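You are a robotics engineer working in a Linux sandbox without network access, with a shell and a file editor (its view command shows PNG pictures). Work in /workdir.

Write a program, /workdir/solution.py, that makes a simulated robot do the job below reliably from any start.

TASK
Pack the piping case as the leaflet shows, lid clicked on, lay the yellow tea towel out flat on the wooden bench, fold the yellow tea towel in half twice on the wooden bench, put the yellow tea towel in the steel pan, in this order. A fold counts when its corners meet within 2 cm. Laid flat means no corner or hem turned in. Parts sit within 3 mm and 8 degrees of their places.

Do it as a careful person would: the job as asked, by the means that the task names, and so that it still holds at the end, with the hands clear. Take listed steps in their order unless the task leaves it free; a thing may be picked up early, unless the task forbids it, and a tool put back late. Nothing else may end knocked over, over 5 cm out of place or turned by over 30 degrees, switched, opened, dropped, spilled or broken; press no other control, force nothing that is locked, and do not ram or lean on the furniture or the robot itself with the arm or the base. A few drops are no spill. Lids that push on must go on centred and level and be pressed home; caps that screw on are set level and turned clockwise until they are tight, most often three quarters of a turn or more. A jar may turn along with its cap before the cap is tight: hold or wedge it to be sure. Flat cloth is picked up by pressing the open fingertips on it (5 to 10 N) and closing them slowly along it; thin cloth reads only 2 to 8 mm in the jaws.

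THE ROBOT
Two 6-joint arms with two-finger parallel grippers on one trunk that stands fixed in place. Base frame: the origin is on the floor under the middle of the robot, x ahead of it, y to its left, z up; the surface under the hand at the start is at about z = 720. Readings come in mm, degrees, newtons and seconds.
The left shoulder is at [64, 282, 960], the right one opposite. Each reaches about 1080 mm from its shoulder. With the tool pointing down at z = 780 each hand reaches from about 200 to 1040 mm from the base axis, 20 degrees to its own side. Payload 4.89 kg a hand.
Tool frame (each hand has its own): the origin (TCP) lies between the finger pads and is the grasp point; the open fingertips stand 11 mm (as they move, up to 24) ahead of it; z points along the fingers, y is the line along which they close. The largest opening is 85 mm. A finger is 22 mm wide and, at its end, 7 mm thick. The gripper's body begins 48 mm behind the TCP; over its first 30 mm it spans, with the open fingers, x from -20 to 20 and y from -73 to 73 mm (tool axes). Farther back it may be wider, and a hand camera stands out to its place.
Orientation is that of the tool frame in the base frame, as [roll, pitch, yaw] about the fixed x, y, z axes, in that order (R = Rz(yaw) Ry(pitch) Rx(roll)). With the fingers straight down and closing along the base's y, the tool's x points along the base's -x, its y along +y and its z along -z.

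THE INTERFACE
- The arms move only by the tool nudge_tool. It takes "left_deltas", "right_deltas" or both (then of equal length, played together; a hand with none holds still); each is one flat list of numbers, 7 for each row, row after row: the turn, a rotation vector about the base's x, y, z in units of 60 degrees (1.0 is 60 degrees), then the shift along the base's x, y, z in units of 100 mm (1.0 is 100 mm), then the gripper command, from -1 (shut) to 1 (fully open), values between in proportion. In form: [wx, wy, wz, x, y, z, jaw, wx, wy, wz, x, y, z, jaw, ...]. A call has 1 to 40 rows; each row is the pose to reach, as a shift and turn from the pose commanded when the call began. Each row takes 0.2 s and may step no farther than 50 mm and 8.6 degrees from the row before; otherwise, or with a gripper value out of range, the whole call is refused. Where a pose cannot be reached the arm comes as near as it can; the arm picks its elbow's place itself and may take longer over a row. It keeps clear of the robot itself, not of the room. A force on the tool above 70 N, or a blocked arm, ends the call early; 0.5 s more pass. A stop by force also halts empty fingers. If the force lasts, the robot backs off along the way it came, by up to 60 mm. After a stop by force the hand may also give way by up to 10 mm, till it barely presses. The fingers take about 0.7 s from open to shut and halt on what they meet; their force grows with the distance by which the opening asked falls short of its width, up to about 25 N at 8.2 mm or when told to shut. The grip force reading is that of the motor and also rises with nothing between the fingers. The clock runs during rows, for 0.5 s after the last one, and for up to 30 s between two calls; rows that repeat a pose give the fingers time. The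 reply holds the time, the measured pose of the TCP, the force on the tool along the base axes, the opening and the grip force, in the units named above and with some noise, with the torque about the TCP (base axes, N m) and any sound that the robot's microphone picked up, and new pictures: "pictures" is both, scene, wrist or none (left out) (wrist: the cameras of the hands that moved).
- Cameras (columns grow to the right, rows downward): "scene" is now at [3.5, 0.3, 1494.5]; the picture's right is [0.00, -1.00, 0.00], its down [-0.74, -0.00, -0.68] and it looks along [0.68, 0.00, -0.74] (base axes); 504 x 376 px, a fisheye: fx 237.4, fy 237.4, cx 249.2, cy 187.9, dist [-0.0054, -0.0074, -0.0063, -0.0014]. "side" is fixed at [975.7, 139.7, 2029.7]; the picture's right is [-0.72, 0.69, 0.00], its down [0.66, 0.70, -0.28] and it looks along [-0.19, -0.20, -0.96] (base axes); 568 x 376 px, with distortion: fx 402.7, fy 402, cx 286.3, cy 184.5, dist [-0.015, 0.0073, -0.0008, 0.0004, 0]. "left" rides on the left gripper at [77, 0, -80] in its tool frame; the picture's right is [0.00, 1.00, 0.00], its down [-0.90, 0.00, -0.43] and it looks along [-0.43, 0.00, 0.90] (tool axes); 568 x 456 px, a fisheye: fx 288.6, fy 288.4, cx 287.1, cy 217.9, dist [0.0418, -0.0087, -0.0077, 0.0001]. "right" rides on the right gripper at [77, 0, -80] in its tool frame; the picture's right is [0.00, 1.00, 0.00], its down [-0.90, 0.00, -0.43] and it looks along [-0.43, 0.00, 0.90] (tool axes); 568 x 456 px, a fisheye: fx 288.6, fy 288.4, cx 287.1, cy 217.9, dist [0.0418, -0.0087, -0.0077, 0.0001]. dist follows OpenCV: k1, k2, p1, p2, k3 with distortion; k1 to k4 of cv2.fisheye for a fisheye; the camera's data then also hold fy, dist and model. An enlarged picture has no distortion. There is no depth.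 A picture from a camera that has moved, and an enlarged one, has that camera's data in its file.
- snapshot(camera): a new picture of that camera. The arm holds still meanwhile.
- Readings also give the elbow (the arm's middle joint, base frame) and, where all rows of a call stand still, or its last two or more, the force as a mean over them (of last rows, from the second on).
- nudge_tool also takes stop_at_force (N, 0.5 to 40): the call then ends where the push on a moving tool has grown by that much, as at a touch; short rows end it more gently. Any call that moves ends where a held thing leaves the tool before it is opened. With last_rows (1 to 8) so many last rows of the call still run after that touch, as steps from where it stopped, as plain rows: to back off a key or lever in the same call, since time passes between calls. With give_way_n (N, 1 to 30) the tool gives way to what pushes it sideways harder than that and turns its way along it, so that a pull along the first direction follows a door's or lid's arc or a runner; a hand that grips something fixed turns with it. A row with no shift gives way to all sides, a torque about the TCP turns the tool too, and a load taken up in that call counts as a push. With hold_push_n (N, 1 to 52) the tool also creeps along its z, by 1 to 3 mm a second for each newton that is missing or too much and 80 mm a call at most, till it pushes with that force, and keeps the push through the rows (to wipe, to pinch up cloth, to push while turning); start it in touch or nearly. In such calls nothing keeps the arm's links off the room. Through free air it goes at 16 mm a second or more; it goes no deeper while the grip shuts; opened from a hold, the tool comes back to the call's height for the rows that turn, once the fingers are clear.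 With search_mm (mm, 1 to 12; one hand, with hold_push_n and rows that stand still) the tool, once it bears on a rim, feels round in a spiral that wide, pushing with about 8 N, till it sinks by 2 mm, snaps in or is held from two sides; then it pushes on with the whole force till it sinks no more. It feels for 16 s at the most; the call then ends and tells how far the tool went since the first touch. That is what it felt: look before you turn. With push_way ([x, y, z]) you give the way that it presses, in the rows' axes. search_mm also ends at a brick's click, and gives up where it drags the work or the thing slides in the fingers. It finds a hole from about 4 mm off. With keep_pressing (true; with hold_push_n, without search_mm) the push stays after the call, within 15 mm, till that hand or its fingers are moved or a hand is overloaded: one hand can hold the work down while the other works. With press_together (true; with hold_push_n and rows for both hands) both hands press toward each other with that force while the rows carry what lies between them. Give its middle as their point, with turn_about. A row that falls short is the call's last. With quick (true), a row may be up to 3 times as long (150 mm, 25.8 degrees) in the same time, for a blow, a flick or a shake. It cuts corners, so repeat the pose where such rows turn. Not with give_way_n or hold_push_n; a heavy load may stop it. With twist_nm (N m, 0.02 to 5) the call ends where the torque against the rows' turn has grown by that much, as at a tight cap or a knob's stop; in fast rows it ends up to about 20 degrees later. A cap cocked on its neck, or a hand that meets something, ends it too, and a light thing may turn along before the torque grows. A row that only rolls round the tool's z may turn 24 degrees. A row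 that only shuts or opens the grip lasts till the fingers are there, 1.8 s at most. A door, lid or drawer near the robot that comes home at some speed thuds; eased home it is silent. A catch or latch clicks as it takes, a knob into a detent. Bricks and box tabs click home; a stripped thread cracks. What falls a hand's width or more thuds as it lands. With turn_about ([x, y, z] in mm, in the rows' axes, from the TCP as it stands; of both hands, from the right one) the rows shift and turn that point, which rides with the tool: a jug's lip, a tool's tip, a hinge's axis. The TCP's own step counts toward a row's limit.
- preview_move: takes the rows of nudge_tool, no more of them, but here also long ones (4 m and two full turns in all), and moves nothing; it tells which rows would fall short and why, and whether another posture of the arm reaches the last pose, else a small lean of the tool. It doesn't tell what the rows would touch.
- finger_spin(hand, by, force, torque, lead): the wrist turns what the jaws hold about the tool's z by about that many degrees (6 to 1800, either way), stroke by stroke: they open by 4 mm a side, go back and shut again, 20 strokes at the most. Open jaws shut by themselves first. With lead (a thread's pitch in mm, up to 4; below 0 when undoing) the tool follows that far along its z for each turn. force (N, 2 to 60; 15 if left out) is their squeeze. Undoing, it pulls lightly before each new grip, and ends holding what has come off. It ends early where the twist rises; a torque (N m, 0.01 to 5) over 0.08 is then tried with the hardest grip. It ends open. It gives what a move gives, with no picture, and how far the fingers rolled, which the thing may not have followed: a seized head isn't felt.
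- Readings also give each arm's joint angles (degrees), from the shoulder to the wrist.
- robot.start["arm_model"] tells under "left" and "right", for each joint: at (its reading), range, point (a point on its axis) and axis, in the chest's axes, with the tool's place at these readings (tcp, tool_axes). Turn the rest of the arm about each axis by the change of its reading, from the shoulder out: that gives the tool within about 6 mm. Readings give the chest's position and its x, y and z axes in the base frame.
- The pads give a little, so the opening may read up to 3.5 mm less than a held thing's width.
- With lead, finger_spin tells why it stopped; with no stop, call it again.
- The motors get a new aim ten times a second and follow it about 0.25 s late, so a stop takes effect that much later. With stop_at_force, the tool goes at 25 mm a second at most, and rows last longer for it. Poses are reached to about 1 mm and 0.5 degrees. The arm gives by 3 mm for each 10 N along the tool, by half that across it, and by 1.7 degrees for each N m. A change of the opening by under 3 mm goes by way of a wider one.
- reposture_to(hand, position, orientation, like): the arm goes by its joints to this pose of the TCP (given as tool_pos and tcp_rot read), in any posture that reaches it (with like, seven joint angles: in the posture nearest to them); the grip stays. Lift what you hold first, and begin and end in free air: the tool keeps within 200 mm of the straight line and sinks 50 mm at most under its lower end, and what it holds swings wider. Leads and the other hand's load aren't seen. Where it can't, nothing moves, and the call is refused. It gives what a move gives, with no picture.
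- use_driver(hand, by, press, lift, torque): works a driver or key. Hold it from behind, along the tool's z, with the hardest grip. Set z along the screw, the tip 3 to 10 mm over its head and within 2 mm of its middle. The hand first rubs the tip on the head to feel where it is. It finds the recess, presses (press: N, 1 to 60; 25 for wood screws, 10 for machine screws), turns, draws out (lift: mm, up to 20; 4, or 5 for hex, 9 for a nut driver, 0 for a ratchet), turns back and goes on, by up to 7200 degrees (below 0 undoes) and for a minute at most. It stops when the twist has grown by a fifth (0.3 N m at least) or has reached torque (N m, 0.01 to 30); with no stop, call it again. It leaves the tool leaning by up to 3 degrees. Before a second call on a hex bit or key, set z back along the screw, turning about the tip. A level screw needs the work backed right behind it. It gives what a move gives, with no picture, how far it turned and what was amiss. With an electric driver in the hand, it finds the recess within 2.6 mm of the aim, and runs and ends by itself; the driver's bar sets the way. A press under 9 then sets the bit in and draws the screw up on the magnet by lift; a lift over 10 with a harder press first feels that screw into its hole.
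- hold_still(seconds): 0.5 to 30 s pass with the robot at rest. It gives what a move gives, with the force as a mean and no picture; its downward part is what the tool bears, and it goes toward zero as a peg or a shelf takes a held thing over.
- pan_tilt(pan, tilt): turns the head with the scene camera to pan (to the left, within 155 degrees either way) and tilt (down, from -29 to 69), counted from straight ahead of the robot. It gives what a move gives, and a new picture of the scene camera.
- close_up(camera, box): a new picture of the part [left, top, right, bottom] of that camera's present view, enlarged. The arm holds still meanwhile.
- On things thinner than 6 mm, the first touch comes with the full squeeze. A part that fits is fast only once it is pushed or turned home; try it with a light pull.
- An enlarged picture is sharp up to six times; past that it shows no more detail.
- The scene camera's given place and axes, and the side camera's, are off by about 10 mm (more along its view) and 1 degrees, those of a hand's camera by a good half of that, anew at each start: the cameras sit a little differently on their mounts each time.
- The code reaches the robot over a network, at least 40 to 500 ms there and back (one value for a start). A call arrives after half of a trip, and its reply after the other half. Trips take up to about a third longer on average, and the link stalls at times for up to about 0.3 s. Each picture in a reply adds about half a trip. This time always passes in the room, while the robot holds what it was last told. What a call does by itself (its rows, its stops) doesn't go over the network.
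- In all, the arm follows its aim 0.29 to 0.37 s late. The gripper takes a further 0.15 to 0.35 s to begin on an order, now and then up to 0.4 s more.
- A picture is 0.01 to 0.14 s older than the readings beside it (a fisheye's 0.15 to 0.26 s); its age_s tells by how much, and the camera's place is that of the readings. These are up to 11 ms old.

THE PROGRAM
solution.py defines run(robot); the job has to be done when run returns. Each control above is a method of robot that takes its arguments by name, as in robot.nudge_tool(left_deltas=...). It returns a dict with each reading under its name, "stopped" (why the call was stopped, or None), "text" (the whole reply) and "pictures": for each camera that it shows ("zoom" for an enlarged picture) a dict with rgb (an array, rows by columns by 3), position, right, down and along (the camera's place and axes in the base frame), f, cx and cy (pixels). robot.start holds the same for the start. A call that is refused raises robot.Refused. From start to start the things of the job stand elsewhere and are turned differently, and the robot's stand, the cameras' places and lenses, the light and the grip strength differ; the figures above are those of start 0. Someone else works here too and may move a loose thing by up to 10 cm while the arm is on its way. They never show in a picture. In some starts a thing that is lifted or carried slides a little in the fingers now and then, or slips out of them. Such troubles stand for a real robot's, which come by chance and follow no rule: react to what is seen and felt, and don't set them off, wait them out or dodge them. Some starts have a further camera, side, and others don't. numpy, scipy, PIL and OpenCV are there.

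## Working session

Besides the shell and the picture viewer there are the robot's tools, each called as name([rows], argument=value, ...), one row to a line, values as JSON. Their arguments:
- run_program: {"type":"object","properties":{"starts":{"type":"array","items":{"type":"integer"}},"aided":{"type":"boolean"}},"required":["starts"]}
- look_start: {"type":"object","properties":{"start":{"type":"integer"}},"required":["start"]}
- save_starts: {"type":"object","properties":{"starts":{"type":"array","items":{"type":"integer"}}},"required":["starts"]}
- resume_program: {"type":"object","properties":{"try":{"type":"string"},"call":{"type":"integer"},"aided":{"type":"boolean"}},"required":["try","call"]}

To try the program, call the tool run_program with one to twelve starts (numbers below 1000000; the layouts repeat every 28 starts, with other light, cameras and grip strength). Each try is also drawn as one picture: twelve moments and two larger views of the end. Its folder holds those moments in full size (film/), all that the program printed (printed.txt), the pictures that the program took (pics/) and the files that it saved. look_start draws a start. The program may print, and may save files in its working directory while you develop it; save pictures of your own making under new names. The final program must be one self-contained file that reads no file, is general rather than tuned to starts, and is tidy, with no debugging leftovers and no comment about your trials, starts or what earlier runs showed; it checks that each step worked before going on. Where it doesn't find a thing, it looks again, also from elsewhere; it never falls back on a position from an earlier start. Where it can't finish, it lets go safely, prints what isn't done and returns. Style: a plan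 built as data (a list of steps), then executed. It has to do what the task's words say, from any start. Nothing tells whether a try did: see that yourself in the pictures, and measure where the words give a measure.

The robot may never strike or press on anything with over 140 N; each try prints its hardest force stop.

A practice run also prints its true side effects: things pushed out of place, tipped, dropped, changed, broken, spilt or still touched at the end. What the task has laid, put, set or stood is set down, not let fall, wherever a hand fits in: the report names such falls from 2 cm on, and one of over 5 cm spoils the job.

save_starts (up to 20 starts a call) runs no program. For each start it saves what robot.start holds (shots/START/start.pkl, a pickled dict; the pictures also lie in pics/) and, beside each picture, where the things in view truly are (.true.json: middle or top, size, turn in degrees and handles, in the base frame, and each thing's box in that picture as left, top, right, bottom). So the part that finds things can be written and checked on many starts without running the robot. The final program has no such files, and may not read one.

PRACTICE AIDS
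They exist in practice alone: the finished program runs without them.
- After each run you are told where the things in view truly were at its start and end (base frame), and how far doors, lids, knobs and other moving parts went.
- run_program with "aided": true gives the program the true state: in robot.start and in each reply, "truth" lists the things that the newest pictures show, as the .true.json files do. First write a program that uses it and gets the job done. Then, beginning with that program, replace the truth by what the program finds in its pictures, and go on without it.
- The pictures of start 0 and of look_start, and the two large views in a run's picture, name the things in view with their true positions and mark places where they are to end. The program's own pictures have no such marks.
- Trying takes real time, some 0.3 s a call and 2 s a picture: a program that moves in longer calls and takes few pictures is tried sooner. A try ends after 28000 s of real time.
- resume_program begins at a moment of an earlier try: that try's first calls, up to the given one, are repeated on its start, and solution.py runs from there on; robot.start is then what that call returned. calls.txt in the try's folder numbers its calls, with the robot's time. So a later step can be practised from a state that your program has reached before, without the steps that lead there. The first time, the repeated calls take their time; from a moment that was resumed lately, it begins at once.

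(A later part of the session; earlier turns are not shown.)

```bash
cd /workdir; ls; wc -l src/*.py
```

```text
dev
exp
pics
runs
shots
solution.py
src
start0
view
   130 src/a_base.py
    71 src/b_kin.py
   115 src/c_body.py
   251 src/d_rig.py
   154 src/e_cam.py
   149 src/f_fit.py
   142 src/f_outline.py
   435 src/g_survey.py
   506 src/h_case.py
   304 src/i_plan.py
   229 src/j_hands.py
   347 src/k_towel.py
    54 src/z_plan.py
  2887 total
```

```bash
cd /workdir; cat src/i_plan.py
```

```text
# ---------------------------------------------------------------- planning how the hands lead the cloth

HOVER = 85.0
RELEASE_OPENING = 46.0
HELD_WIDTH = 0.8
LEANS = rotation(np.outer(np.arange(-40.0, 41.0, 10.0), [0, 1, 0]))
TILTS = rotation([np.zeros(3)] + [heading(360 * k / count) * tilt for tilt, count in ((12, 8), (24, 12), (36, 12), (48, 12), (60, 12))
                                  for k in range(count)])


class Unreachable(Blocked):
    """No plan was found, and nothing has moved."""


@dataclass
class Aim:
    """Where a hand's fingertips are to be. The ridge of cloth between them runs along `yaw`, out to the cloth's edge,
    and the hand leans about it by the angle `lean`.

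    In a pinch with an `anchor`, the finger on that side stays where it is, on the cloth, and the other comes from beside the cloth.
    A pinch has the layers that it is meant to take if its `thickness` is in this range.
    """

    point: np.ndarray
    yaw: float
    opening: float = 0.0
    pinching: bool = False
    anchor: np.ndarray = None
    thickness: tuple = (HELD_WIDTH, FULL_OPENING)
    lean: float = 0.0

    @staticmethod
    def of(tool, flip):
        """The aim that a shut hand meets in this pose."""
        upright = Rotation.align_vectors([-UP], [tool.r[:, 2]])[0].as_matrix() @ tool.r
        return Aim(tool.advanced(finger_reach(0)).p, bearing(-upright[:, 0]) - flip)

    def tools(self, flip):
        """The tool poses that will do, as arrays, and a cost for each; `flip` tells on which side the camera is."""
        wished = turn(heading(self.yaw), self.lean) @ level_frame(self.point, self.yaw + flip).r * [-1, 1, -1]
        r = wished @ (LEANS if self.pinching else TILTS)
        off_lean, tilt = np.degrees([np.arcsin(abs(r[:, :, 2] @ wished[:, 1])), np.arccos(np.clip(r[:, :, 2] @ wished[:, 2], -1, 1))])
        first_touch = r[:, :, 0] * np.clip(-4 * r[:, 2:, 0], -1, 1) * [8, 8, 0] * self.pinching
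        lift = 11 * abs(r[:, 2, 0]) + (self.opening / 2 + 7) * abs(r[:, 2, 1])
        p = self.point - first_touch + UP * lift[:, None] - r[:, :, 2] * finger_reach(self.opening)
        if self.lean:
            return p, r, 0.12 * tilt + off_lean * (1.2 if self.opening else 0.25)
        return p, r, tilt * (0.5 + tilt / 40 if self.opening else 0.12)


@dataclass
class Hang:
    """How cloth hangs from the hands. For each hand: how far to the left of the middle it is, and which way its
    ridge points, both as seen along the way in which the cloth is laid. If it is loose, it is drawn taut first."""

    holds: dict
    drop: float
    loose: bool = False

    @staticmethod
    def pairs(span, ridge, drop, loose=False):
        """The two ways in which the hands can share a pair of holds."""
        return [Hang({"left": (side * span / 2, side * ridge), "right": (-side * span / 2, -side * ridge)}, drop, loose)
                for side in (1, -1)]

    @property
    def span(self):
        return sum(abs(left) for left, _ in self.holds.values())

    def spanning(self, span):
        return Hang({hand: (np.sign(left) * span / 2, ridge) for hand, (left, ridge) in self.holds.items()}, self.drop)

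    def station(self, frame, opening=0.0, pinching=False, lean=0.0):
        return {hand: Aim(frame.to_base([0, left, 0]), bearing(frame.r[:, 0]) + ridge, opening, pinching, lean=lean * np.sign(ridge))
                for hand, (left, ridge) in self.holds.items()}

    def lifting(self, start, middle, goal):
        """Stations from the aims at the start, by way of a point over the cloth's middle, to the frame in which it hangs."""
        hands = sorted(start, key=lambda hand: self.holds[hand][0])
        across = start[hands[-1]].point - start[hands[0]].point
        first = bearing(across) - 90 if len(hands) == 2 else start[hands[0]].yaw - self.holds[hands[0]][1]
        swing = wrap(bearing(goal.r[:, 0]) - first)
        carried = self.spanning(min(np.linalg.norm(across), self.span) - 10 * self.loose)
        clear = min(min(aim.point[2] for aim in start.values()) + 50, middle[2])
        stations = [{hand: Aim(at_height(aim.point, max(aim.point[2], clear)), aim.yaw) for hand, aim in start.items()}]
        for share in np.linspace(0, 1, int(max(abs(swing) / 28, dist(middle, goal.p) / 170)) + 2):
            holds = {hand: (left, ridge + (1 - share) * wrap(start[hand].yaw - first - ridge))
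                     for hand, (left, ridge) in carried.holds.items()}
            stations.append(Hang(holds, self.drop).station(level_frame(middle + (goal.p - middle) * share, first + swing * share)))
        return stations


@dataclass
class Lay:
    """A way to lay hanging cloth down: its lower end comes to rest at the frame's origin, and the hands go along x.

    The cloth comes down `run_in` mm short of the origin, which may be beyond the bench's edge, and is drawn along from
    its first touch, lest its end be turned under. So much of it as is `heaped` is let straight down first. The hands end
    at `height`; a hem that leads is set down backwards. Hands that `lean` ahead spare the layers of a fold the bend that shifts them.
    """

    frame: Pose
    cost: float
    run_in: float
    height: float
    over_edge: bool = False
    heaped: float = 0.0
    hem_leads: bool = False
    lean: float = 0.0

    @property
    def opening(self):
        """How far the fingers open at the end."""
        return 22.0 if self.lean else RELEASE_OPENING

    def at(self, ahead, left=0.0, up=0.0, turned=0.0):
        return level_frame(self.frame.to_base([ahead, left, up]), bearing(self.frame.r[:, 0]) + turned)

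    def path(self, drop):
        low, top, drop = self.height, drop * 1.06 + 16, drop - self.heaped
        end = drop - low * (0.35 + 0.65 * low / drop)
        if self.over_edge:
            meeting = (0.5 if self.hem_leads else 0.12) * drop
            down = [(-self.run_in, (drop + meeting) / 2), (-self.run_in, meeting), (0.45 * drop, 0.1 * drop + 25 * self.hem_leads)]
        else:
            down = [(-0.6 * self.run_in, drop), (0.12 * drop - 0.2 * self.run_in, 0.88 * drop), (0.45 * drop, 0.57 * drop),
                    (min(0.8 * drop, drop - low), 0.22 * drop)]
        down = [(ahead, max(up, low)) for ahead, up in [(-self.run_in, top)] + down]
        last = [(end - 3, low + 20), (end - 9, low)] if self.hem_leads else [(end - 0.06 * drop, low + 0.04 * drop), (end, low)]
        if self.hem_leads and V['back']:
            last = [(end - 12, 52), (end - 40, low + 4), (end - 6, low)]
        return [self.at(ahead, 0, up) for ahead, up in down + last]

    def stations(self, hang):
        first, *path, last = self.path(hang.drop)
        return [hang.station(first), *(hang.station(frame, lean=self.lean) for frame in path),
                hang.station(last, self.opening * (self.height < 40), lean=self.lean)]

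    def leaving(self, hang):
        """The station to which leaning hands draw back from the cloth."""
        back = self.path(hang.drop)[-1].shifted(self.frame.r @ turn([0, 1, 0], self.lean) @ UP * 28)
        return [hang.station(back, self.opening, lean=self.lean)] if self.lean else []


@dataclass
class Scheme:
    """One way to take the cloth up and lay it down again. Of the `sequels`, which are stations, one has to be possible after it."""

    cost: float
    pinches: dict
    hang: Hang
    lay: Lay
    sequels: list
    at_corners: bool = False
    flips: dict = None
    lifting: dict = None
    laying: dict = None
    leaving: dict = None


class Planner:
    """Chooses how the hands tilt along their stations, so that both reach them and keep clear of all things and of each other."""

    IGNORED = ("bench", "towel")
    ROOM_GAP = 9.0

    def __init__(self, rig):
        self.rig = rig

    def reachable(self, hand, aim, flip):
        """Of an aim's tool poses, or of one fixed pose: those in reach, their costs and their joint angles."""
        arm, fixed = self.rig.arms[hand], isinstance(aim, Pose)
        p, r, costs = (*stacked([aim]), np.zeros(1)) if fixed else aim.tools(flip)
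        joints, fits, _ = arm.solve(p, r)
        if not fixed and aim.pinching:
            fits &= arm.solve(p + UP * HOVER, r)[1]
        spare = np.minimum(joints - arm.low, arm.high - joints)
        costs = costs + np.maximum([0, 0, 10, 0, 10, 45] - spare, 0) @ [0, 0, 1.5, 0, 0.5, 0.12]
        fits |= fixed
        return p[fits], r[fits], costs[fits], joints[fits]

    def estimate(self, stations):
        """A cost by reach alone, with each camera on the side of its own arm."""
        total = 0.0
        for hand, aim in (item for station in stations for item in station.items()):
            flip = 180 * (heading(aim.yaw) @ (aim.point - self.rig.arms[hand].base) < 0)
            total += self.reachable(hand, aim, flip)[2].min(initial=np.inf) if np.isfinite(total) else 0
        return total

    def choices(self, hand, station, flip):
        """The tool poses, costs, joint angles and spheres among which a hand can choose at a station."""
        rig = self.rig
        aim = station.get(hand) or (rig.resting_pose(hand) if rig.is_empty(hand) else rig.pose(hand))
        p, r, costs, joints = self.reachable(hand, aim, flip)
        poses = [Pose(*pose) for pose in zip(p, r)]
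        if poses and isinstance(aim, Aim):
            gaps = rig.clearance(hand, poses, aim.opening, ignore=self.IGNORED)
            costs = costs + np.where(gaps > self.ROOM_GAP, np.maximum(24 - gaps, 0), np.inf)
        keep = [k for k in np.argsort(costs)[:26] if np.isfinite(costs[k])]
        poses = [poses[k] for k in keep]
        return keep and (poses, costs[keep], joints[keep], body_spheres(rig.arms[hand], poses, getattr(aim, "opening", 0.0)))

    @staticmethod
    def gap_costs(first, second):
        (a, ra), (b, rb) = [(centres[:, radii > 15], radii[radii > 15]) for centres, radii in (first, second)]
        apart = cdist(a.reshape(-1, 3), b.reshape(-1, 3)).reshape(len(a), len(ra), len(b), len(rb))
        gaps = ((apart - rb).min(3) - ra[:, None]).min(1)
        return np.where(gaps > 22, 0.5 * np.maximum(55 - gaps, 0), np.inf)

    def solve(self, layers):
        """The least cost of a way through the stations' choices, and each hand's poses on it."""
        links, total = [], None
        for before, layer in zip([None] + layers, layers):
            costs = layer[0][1][:, None] + layer[1][1] + self.gap_costs(layer[0][3], layer[1][3])
            if before:
                steps = []
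                for (old, _, old_joints, _), (new, _, new_joints, _) in zip(before, layer):
                    old, new = stacked(old)[1], stacked(new)[1]
                    tilting, buckling = cdist(old[:, :, 2], new[:, :, 2]), abs(old[:, None, 2, 0] - new[:, 2, 0])
                    rolls = abs(old_joints[:, None, 5] - new_joints[:, 5]) < 130
                    steps.append(np.where(rolls, 10 * tilting + 30 * tilting ** 2 + 20 * buckling, np.inf))
                halfway = total[:, :, None] + steps[1]
                whole = halfway.min(1)[:, None] + steps[0][:, :, None]
                links.append((whole.argmin(0), halfway.argmin(1)))
                costs += whole.min(0)
            total = costs
            if not np.isfinite(total.min()):
                return np.inf, None
        picks = [np.unravel_index(np.argmin(total), total.shape)]
        for left, right in links[::-1]:
            picks.insert(0, (left[picks[0]], right[left[picks[0]], picks[0][1]]))
        return total.min(), {hand: [layer[k][0][pick[k]] for layer, pick in zip(layers, picks)] for k, hand in enumerate(HANDS)}

    def is_clear(self, tracks, hands):
        """Whether these hands can also pass between their stations."""
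        rig = self.rig
        legs = np.max([[dist(a.p, b.p) for a, b in zip(track, track[1:])] for track in tracks.values()], 0)
        paths = {hand: [a.toward(b, share) for a, b, leg in zip(track, track[1:], legs) for share in np.linspace(0, 1, 4 + int(leg / 25))[1:]]
                 for hand, track in tracks.items()}
        if not len(legs):
            return True
        return gap_between(*(body_spheres(rig.arms[hand], paths[hand], 0.0) for hand in HANDS)).min() > 8 and all(
            rig.arms[hand].follows(paths[hand]) and rig.clearance(hand, paths[hand], 0.0, ignore=self.IGNORED).min() > self.ROOM_GAP - 2
            for hand in hands)

    def best_way(self, stations, flips):
        """The least cost over the flips that are still free, with the hands' poses and their flips."""
        options = {hand: [] for hand in HANDS}
        for hand in HANDS:
            for flip in [flips.get(hand, 0)] if hand in flips or hand not in stations[0] else (0, 180):
                choices = list(itertools.takewhile(bool, (self.choices(hand, station, flip) for station in stations)))
                if len(choices) == len(stations):
                    options[hand].append((flip, choices))
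        ways = [(*self.solve(list(zip(left[1], right[1]))), dict(left=left[0], right=right[0]))
                for left, right in itertools.product(*options.values())]
        for cost, tracks, chosen in sorted(ways, key=lambda way: way[0]):
            if tracks and self.is_clear(tracks, stations[0]):
                return cost, {hand: tracks[hand] for hand in stations[0]}, {hand: chosen[hand] for hand in stations[0]}
        return np.inf, None, None

    def pinching_order(self, pinches, tracks):
        """An order, the far pinch first if that will do, in which the hands can get to their pinches; None if there is none."""
        rig = self.rig
        for order in itertools.permutations(sorted(pinches, key=lambda hand: -np.linalg.norm(pinches[hand].point))):
            if len(tracks) < 2 or not order or rig.route(order[-1], tracks[order[-1]][0].shifted(UP * HOVER), rig.resting_pose(order[-1]),
                                                         tracks[other(order[-1])][0], opening=pinches[order[-1]].opening):
                return order
        return None

    def work_out(self, scheme, middle, holding):
        """The scheme with its tracks; `holding` has the flip of each hand that holds the cloth already."""
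        poses = {hand: self.rig.pose(hand) for hand in holding}
        start = {**{hand: Aim.of(poses[hand], flip) for hand, flip in holding.items()}, **scheme.pinches}
        after = min([self.best_way([sequel], {})[0] for sequel in scheme.sequels], default=0.0)
        laying = scheme.lay.stations(scheme.hang)
        lifting = [{**poses, **scheme.pinches}] + scheme.hang.lifting(start, middle, scheme.lay.path(scheme.hang.drop)[0])
        cost, tracks, flips = self.best_way(lifting + laying + scheme.lay.leaving(scheme.hang), holding) if np.isfinite(after) else (np.inf, None, None)
        order = tracks and self.pinching_order(scheme.pinches, tracks)
        if order is None:
            return None
        marks = [0, len(lifting), len(lifting) + len(laying), None]
        lifting, laying, leaving = [{hand: track[first:last] for hand, track in tracks.items()} for first, last in zip(marks, marks[1:])]
        return replace(scheme, cost=scheme.cost + scheme.lay.cost + cost + after, flips=flips, lifting=lifting, laying=laying,
                       leaving=leaving, pinches={hand: scheme.pinches[hand] for hand in order})

    def rank(self, schemes):
        """Those of the schemes that may be in reach, the most promising first."""
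        costs = []
        for scheme in schemes:
            stations = scheme.lay.stations(scheme.hang)
            costs.append(scheme.cost + scheme.lay.cost + self.estimate([scheme.pinches, stations[-1], stations[0], stations[2]]))
            if np.isfinite(costs[-1]):
                costs[-1] += min([self.estimate([sequel]) for sequel in scheme.sequels], default=0.0)
        return [schemes[k] for k in np.argsort(costs) if np.isfinite(costs[k])]

    def choose(self, schemes, middle, holding):
        """The best of these schemes that the arms can follow; None if there is none."""
        ranked, found, t0 = self.rank(schemes), [], time.time()
        for tried, k in enumerate(np.unique(np.geomspace(1, len(ranked), 130).astype(int)) if ranked else []):
            found += filter(None, [self.work_out(ranked[k - 1], middle, holding)])
            if len(found) * (tried + 1) >= 25:
                break
        log('  plan',len(schemes),len(ranked),ranked and tried,[round(s.cost) for s in found],round(time.time()-t0))
        return min(found, key=lambda scheme: scheme.cost, default=None)
```

```bash
cd /workdir; cat src/j_hands.py
```

```text
# ---------------------------------------------------------------- handling cloth

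def pressing(force):
    return dict(hold_push_n=force, push_way=[0, 0, -1])


class ClothHands:
    """Looks at the towel, pinches it up, carries it and lays it down."""

    def __init__(self, rig, scene):
        self.rig, self.scene, self.planner = rig, scene, Planner(rig)
        self.holding, self.pinched = {}, {}

    @property
    def cloth(self):
        return self.scene.things["towel"]

    def watch(self, place=None):
        """The towel's outline. While a hand holds the towel, one picture of the given place has to do."""
        rig, views, cloth = self.rig, [], None
        place = self.cloth.middle if place is None else place
        for _ in range(1 if self.holding else 3):
            view = rig.look_at(place, 330.0 if self.holding else 440.0, [hand for hand in HANDS if hand not in self.holding], aim=12.0)
            views += [view] if view else []
            cloth = self.scene.find_towel(views) if views else None
            if cloth is None or cloth.sure.mean() > 0.995:
                break
            place = (cloth.middle + cloth.outline[~cloth.sure].mean(0)) / 2
        if cloth is None and not self.holding:
            cloth = self.scene.find_towel(self.scene.overview())
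        if cloth is None:
            raise Missed("the towel is not in sight")
        if self.scene.is_closed:
            self.scene.find_pan(views, 0.7, self.scene.things["pan"].pose.p)
            self.scene.follow_closed_case(views)
        return cloth

    def placements(self, taken, needed, wanted, turn_step, cell):
        """Frames on the bench, spread evenly, in which the `needed` rectangle is free: each with a cost that is low
        where the `wanted` one has room to spare. A rectangle is given as where it begins and ends along x, and its width."""
        def rim(begin, end, width):
            corners = np.array([[begin, -width / 2, 0], [end, -width / 2, 0], [end, width / 2, 0], [begin, width / 2, 0]])
            return np.vstack([np.linspace(a, b, 6, endpoint=False) for a, b in zip(corners, np.roll(corners, -1, 0))])

        bench, found = self.scene.bench, {}
        places = np.array([(back - BENCH[0] / 2, left, 0) for back in range(14, 470, 8) for left in range(-440, 441, 8)], float)
        origins = bench.pose.to_base(places) * [1, 1, 0] + UP * self.scene.floor
        for yaw in bench.yaw + np.arange(0, 360, turn_step):
            axes = level_frame(np.zeros(3), yaw)
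            usable = np.flatnonzero(taken.plan_distance(origins[:, None] + axes.to_base(rim(*needed))).min(1) > 4)
            spare = taken.plan_distance(origins[usable, None] + axes.to_base(rim(*wanted)))
            costs = np.clip(24 - spare.min(1), 0, 30) + 0.8 * np.clip(-spare, 0, 80).mean(1)
            for cost, k in sorted(zip(costs, usable), key=lambda entry: entry[0]):
                found.setdefault((yaw, *((places[k, :2] + [BENCH[0] / 2, cell / 2]) // cell)), (level_frame(origins[k], yaw), cost))
        return list(found.values())

    def run_in_over_edge(self, frame, width):
        """How far short of this frame hanging cloth is clear of the bench's front edge; None if that is no way to it."""
        back = self.scene.bench.pose.to_local(frame.to_base([[0, -width / 2, 0], [0, width / 2, 0]]))[:, 0] + BENCH[0] / 2
        outward = frame.r[:, 0] @ self.scene.bench.pose.r[:, 0]
        return (back.max() + 40) / outward if outward > 0.93 and back.min() < 60 else None

    # ---- pinching

    def nip(self, hand, tool, opening, anchor, force):
        """Presses the open fingertips on the cloth and closes them slowly; tells how thick the cloth between them is."""
        def closing(width):
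            if anchor is None:
                return tool
            axes = turn(np.cross(UP, anchor), -min(math.degrees(math.atan(4.5 / (width + 7))), 12)) @ tool.r
            tips = tool.advanced(finger_reach(opening)).p + anchor * (opening - width) / 2
            return Pose(at_height(tips - axes[:, 2] * finger_reach(width), tool.p[2]), axes)

        rig = self.rig
        rig.move({hand: [closing(opening).shifted(UP * 18)]}, 30.0, opening, settle=1)
        rig.move({hand: [closing(opening).shifted(UP * -8)]}, 4.0, stop_at_force=4.0)
        tool = Pose(at_height(tool.p, rig.pose(hand).p[2]), tool.r)
        widths = [opening] + list(np.linspace(opening, 8 if anchor is None else 12, int(opening / 6)))
        rig.play({hand: [(closing(width), width) for width in widths]}, **pressing(force))
        rig.jaws([hand], 0.0, **pressing(force))
        for _ in range(3):
            if anchor is None and rig.squeeze(hand) < 17:
                rig.play({hand: [(rig.pose(hand).shifted(UP * 1.5), 3.5)]})
                rig.jaws([hand], 0.0)
        return rig.width(hand)

    def smooth_out(self, hand, opening, creep=np.zeros(3)):
        """Opens the fingers while they bear on the cloth, which spreads the ridge that they have made."""
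        rig = self.rig
        with contextlib.suppress(Dropped):
            rig.move({hand: [rig.pose(hand).shifted(UP * -14)]}, 3.0, stop_at_force=2.5)
            rig.play({hand: [(rig.pose(hand).shifted(creep * share), opening * share) for share in np.linspace(0, 1.2, 10).clip(0, 1)]},
                     **pressing(3.5))
        rig.jaws([hand], opening)

    def displacement(self, hand, around, radius):
        """How far the towel's outline near a point has moved since it was last watched."""
        sheet = Sheet.around(at_height(around, self.cloth.middle[2]), (2 * radius + 40,) * 2, 2.0)
        newer = Cloth.find(self.scene.without([self.rig.look(hand)], "leaflet", "case", "lid"), sheet)
        shift = newer and self.cloth.shift_to(newer, sheet.frame.p, radius)
        if shift is None:
            raise Displaced("the towel is not where it was")
        return shift

    def pinch(self, hand, scheme):
        rig, aim, tool = self.rig, scheme.pinches[hand], scheme.lifting[hand][0]
        rig.travel(hand, tool.shifted(UP * HOVER), opening=aim.opening, settle=1)
        if scheme.at_corners:
            tool = tool.shifted(self.displacement(hand, aim.point + heading(aim.yaw) * 20, 65.0))
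        elif not self.holding and np.linalg.norm(self.displacement(hand, aim.point, 230.0)) > 9:
            raise Displaced("the towel is not where it was")
        (least, most), harder, deeper = aim.thickness, 0, 0
        for attempts_left in range(3 if aim.anchor is None else 0, -1, -1):
            opening, width = aim.opening + 4 * harder, 0.0
            with contextlib.suppress(Dropped):
                force = min(7 + 1.4 * (harder + (least > HELD_WIDTH and aim.anchor is None)), 10)
                width = self.nip(hand, tool.shifted(heading(aim.yaw) * -deeper), opening, aim.anchor, force)
                log('  PINCH',hand,3-attempts_left if aim.anchor is None else 0,width,rig.squeeze(hand),harder)
            if width > (least if attempts_left or aim.anchor is not None else HELD_WIDTH) and (width < most or attempts_left < 2):
                self.holding[hand], self.pinched[hand] = scheme.flips[hand], aim.point
                return
            harder, deeper = harder + (1 if width < most else -1), deeper + 4 * (width < HELD_WIDTH)
            if rig.width(hand) > HELD_WIDTH and aim.anchor is None:
                self.smooth_out(hand, opening)
            rig.jaws([hand], rig.width(hand) + 8, wait=1)
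            rig.shift(hand, UP * 25, speed=15.0)
        rig.rise([hand], self.scene.floor + 110)
        raise Missed("the fingers do not get hold of the towel")

    def check_holds(self):
        if any(self.rig.width(hand) < HELD_WIDTH for hand in self.holding):
            raise Dropped("the towel has left the fingers")

    def smooth_corner(self, hand, onward):
        """Lets go of a corner that has come down on the free bench, and strokes it out."""
        rig = self.rig
        aim = Aim.of(rig.pose(hand), self.holding[hand])
        for creep in np.outer([1, 0.6, 0], onward * V['creep'] + heading(aim.yaw) * 5) if aim.point[2] < self.scene.floor + 22 else ():
            ends = [rig.pose(hand).shifted(creep)]
            if self.scene.taken().plan_distance(aim.point + creep + onward * 26) > 0 and rig.arms[hand].fits(ends)[0] \
                    and rig.clearance(hand, ends, RELEASE_OPENING, ignore=Planner.IGNORED)[0] > 4:
                log('  SMOOTH',hand,round(np.linalg.norm(creep)))
                return self.smooth_out(hand, RELEASE_OPENING, creep)

    def release(self, hands, scheme=None):
        """Lets go, in the way that the scheme just followed calls for."""
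        rig, lay = self.rig, scheme and scheme.lay
        for hand in hands if lay and lay.hem_leads else ():
            self.smooth_corner(hand, lay.frame.r[:, 0])
        rig.jaws(hands, lay.opening if lay else RELEASE_OPENING, over=3, wait=1)
        self.holding = {hand: flip for hand, flip in self.holding.items() if hand not in hands}
        if lay and lay.lean:
            rig.move(scheme.leaving, 8.0)
        rig.rise(hands, max(self.scene.floor + 120, *(rig.pose(hand).p[2] + 30 for hand in hands)))

    # ---- carrying

    @property
    def span(self):
        return dist(*(self.rig.fingertips(hand) for hand in HANDS))

    def stretch(self, longest):
        """Moves the hands apart till the cloth between them is taut."""
        rig, apart = self.rig, unit(self.rig.fingertips("left") - self.rig.fingertips("right"))
        goals = {}
        for hand, side in zip(HANDS, (1, -1)):
            poses = [rig.pose(hand).shifted(apart * side * by) for by in np.linspace(0, max(longest - self.span, 10) / 2, 12)]
            usable = rig.arms[hand].fits(poses) & (rig.clearance(hand, poses, ignore=Planner.IGNORED) > 12)
            goals[hand] = [poses[int(np.argmin(np.append(usable[1:], False)))]]
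        rig.move(goals, 2.5, stop_at_force=V['taut'])

    def shake(self):
        """Shakes the hanging cloth, so that its folds fall out."""
        rig, hands = self.rig, list(self.holding)
        jolts = [UP * by for by in (0, 45, -45, 45, -45, 45, -45, 0, 0, 0, 0, 0)]
        tracks = {hand: [rig.pose(hand).shifted(jolt) for jolt in jolts] for hand in hands}
        if all(rig.arms[hand].fits(tracks[hand]).all() for hand in hands):
            rig.play({hand: [(pose, 0.0) for pose in tracks[hand]] for hand in hands}, quick=True)
            log('PEEK','shaken')

    def replan(self, schemes, middle, taut):
        """The first of the schemes from where the hands are now, or else the best of the others that holds the cloth alike.
        Once the cloth is taut, its span tells which of them fit it."""
        sides = {hand: np.sign(left) for hand, (left, _) in schemes[0].hang.holds.items()}
        alike = [replace(scheme, pinches={}) for scheme in schemes
                 if sides == {hand: np.sign(left) for hand, (left, _) in scheme.hang.holds.items()}]
        span = self.span if taut and len(sides) == 2 else schemes[0].hang.span
        least = min(abs(scheme.hang.span - span) for scheme in alike)
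        alike = [replace(scheme, hang=scheme.hang.spanning(self.span - V["ease"] * scheme.hang.loose - 2)) if taut and len(sides) == 2 else scheme
                 for scheme in alike if abs(scheme.hang.span - span) < least + 1]
        scheme = abs(schemes[0].hang.span - span) < least + 1 and self.planner.work_out(alike[0], middle, self.holding)
        scheme = scheme or self.planner.choose(alike, middle, self.holding)
        if scheme is None:
            raise Blocked("there is no way to lay the towel down")
        return scheme

    def lift(self, schemes, middle, speed, spares=()):
        """Takes the towel up, over `middle`, by the best of these schemes, and tells which that is.
        The `spares` are for the case that it turns out to hang otherwise than thought."""
        rig = self.rig
        log('VARY')
        scheme = self.planner.choose(schemes, middle, self.holding)
        if scheme is None:
            raise Unreachable("the hands have no way to take the towel")
        log('SCHEME',round(scheme.cost),{h:(np.round(a.point).astype(int).tolist(),round(a.yaw)) for h,a in scheme.pinches.items()},np.round(self.scene.bench.pose.to_local(scheme.lay.frame.p)[:2]+[347,0]),round(wrap(bearing(scheme.lay.frame.r[:,0])-self.scene.bench.yaw)),'edge' if scheme.lay.over_edge else '',scheme.lay.height,round(scheme.hang.span),{h[0]:[round(tilt_of(-q.r[:,2])) for q in scheme.lifting[h]+scheme.laying[h]] for h in scheme.lifting})
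        for hand in set(HANDS) - set(scheme.lifting):
            rig.park(hand)
        for hand in scheme.pinches:
            self.pinch(hand, scheme)
        if scheme.pinches:
            scheme = self.replan([scheme, *schemes], middle, not scheme.hang.loose)
        rig.move(scheme.lifting, speed, settle=2)
        if scheme.hang.loose:
            self.check_holds()
            log('PEEK','hanging')
            if V['shake']:
                self.shake()
            self.stretch(max(option.hang.span for option in [scheme, *spares]) + 34)
            log('  span',round(self.span),'expected',round(scheme.hang.span))
            log('PEEK','taut')
            scheme = self.replan([scheme, *schemes, *spares], np.mean([rig.fingertips(hand) for hand in HANDS], 0), True)
            rig.move(scheme.lifting, speed, settle=1)
        self.check_holds()
        return scheme

    def lay(self, scheme, speed):
        self.rig.move(scheme.laying, speed, settle=1)
        log('PEEK','laid' if len(self.holding)==2 and scheme.lay.height<40 else '')
        self.check_holds()
```

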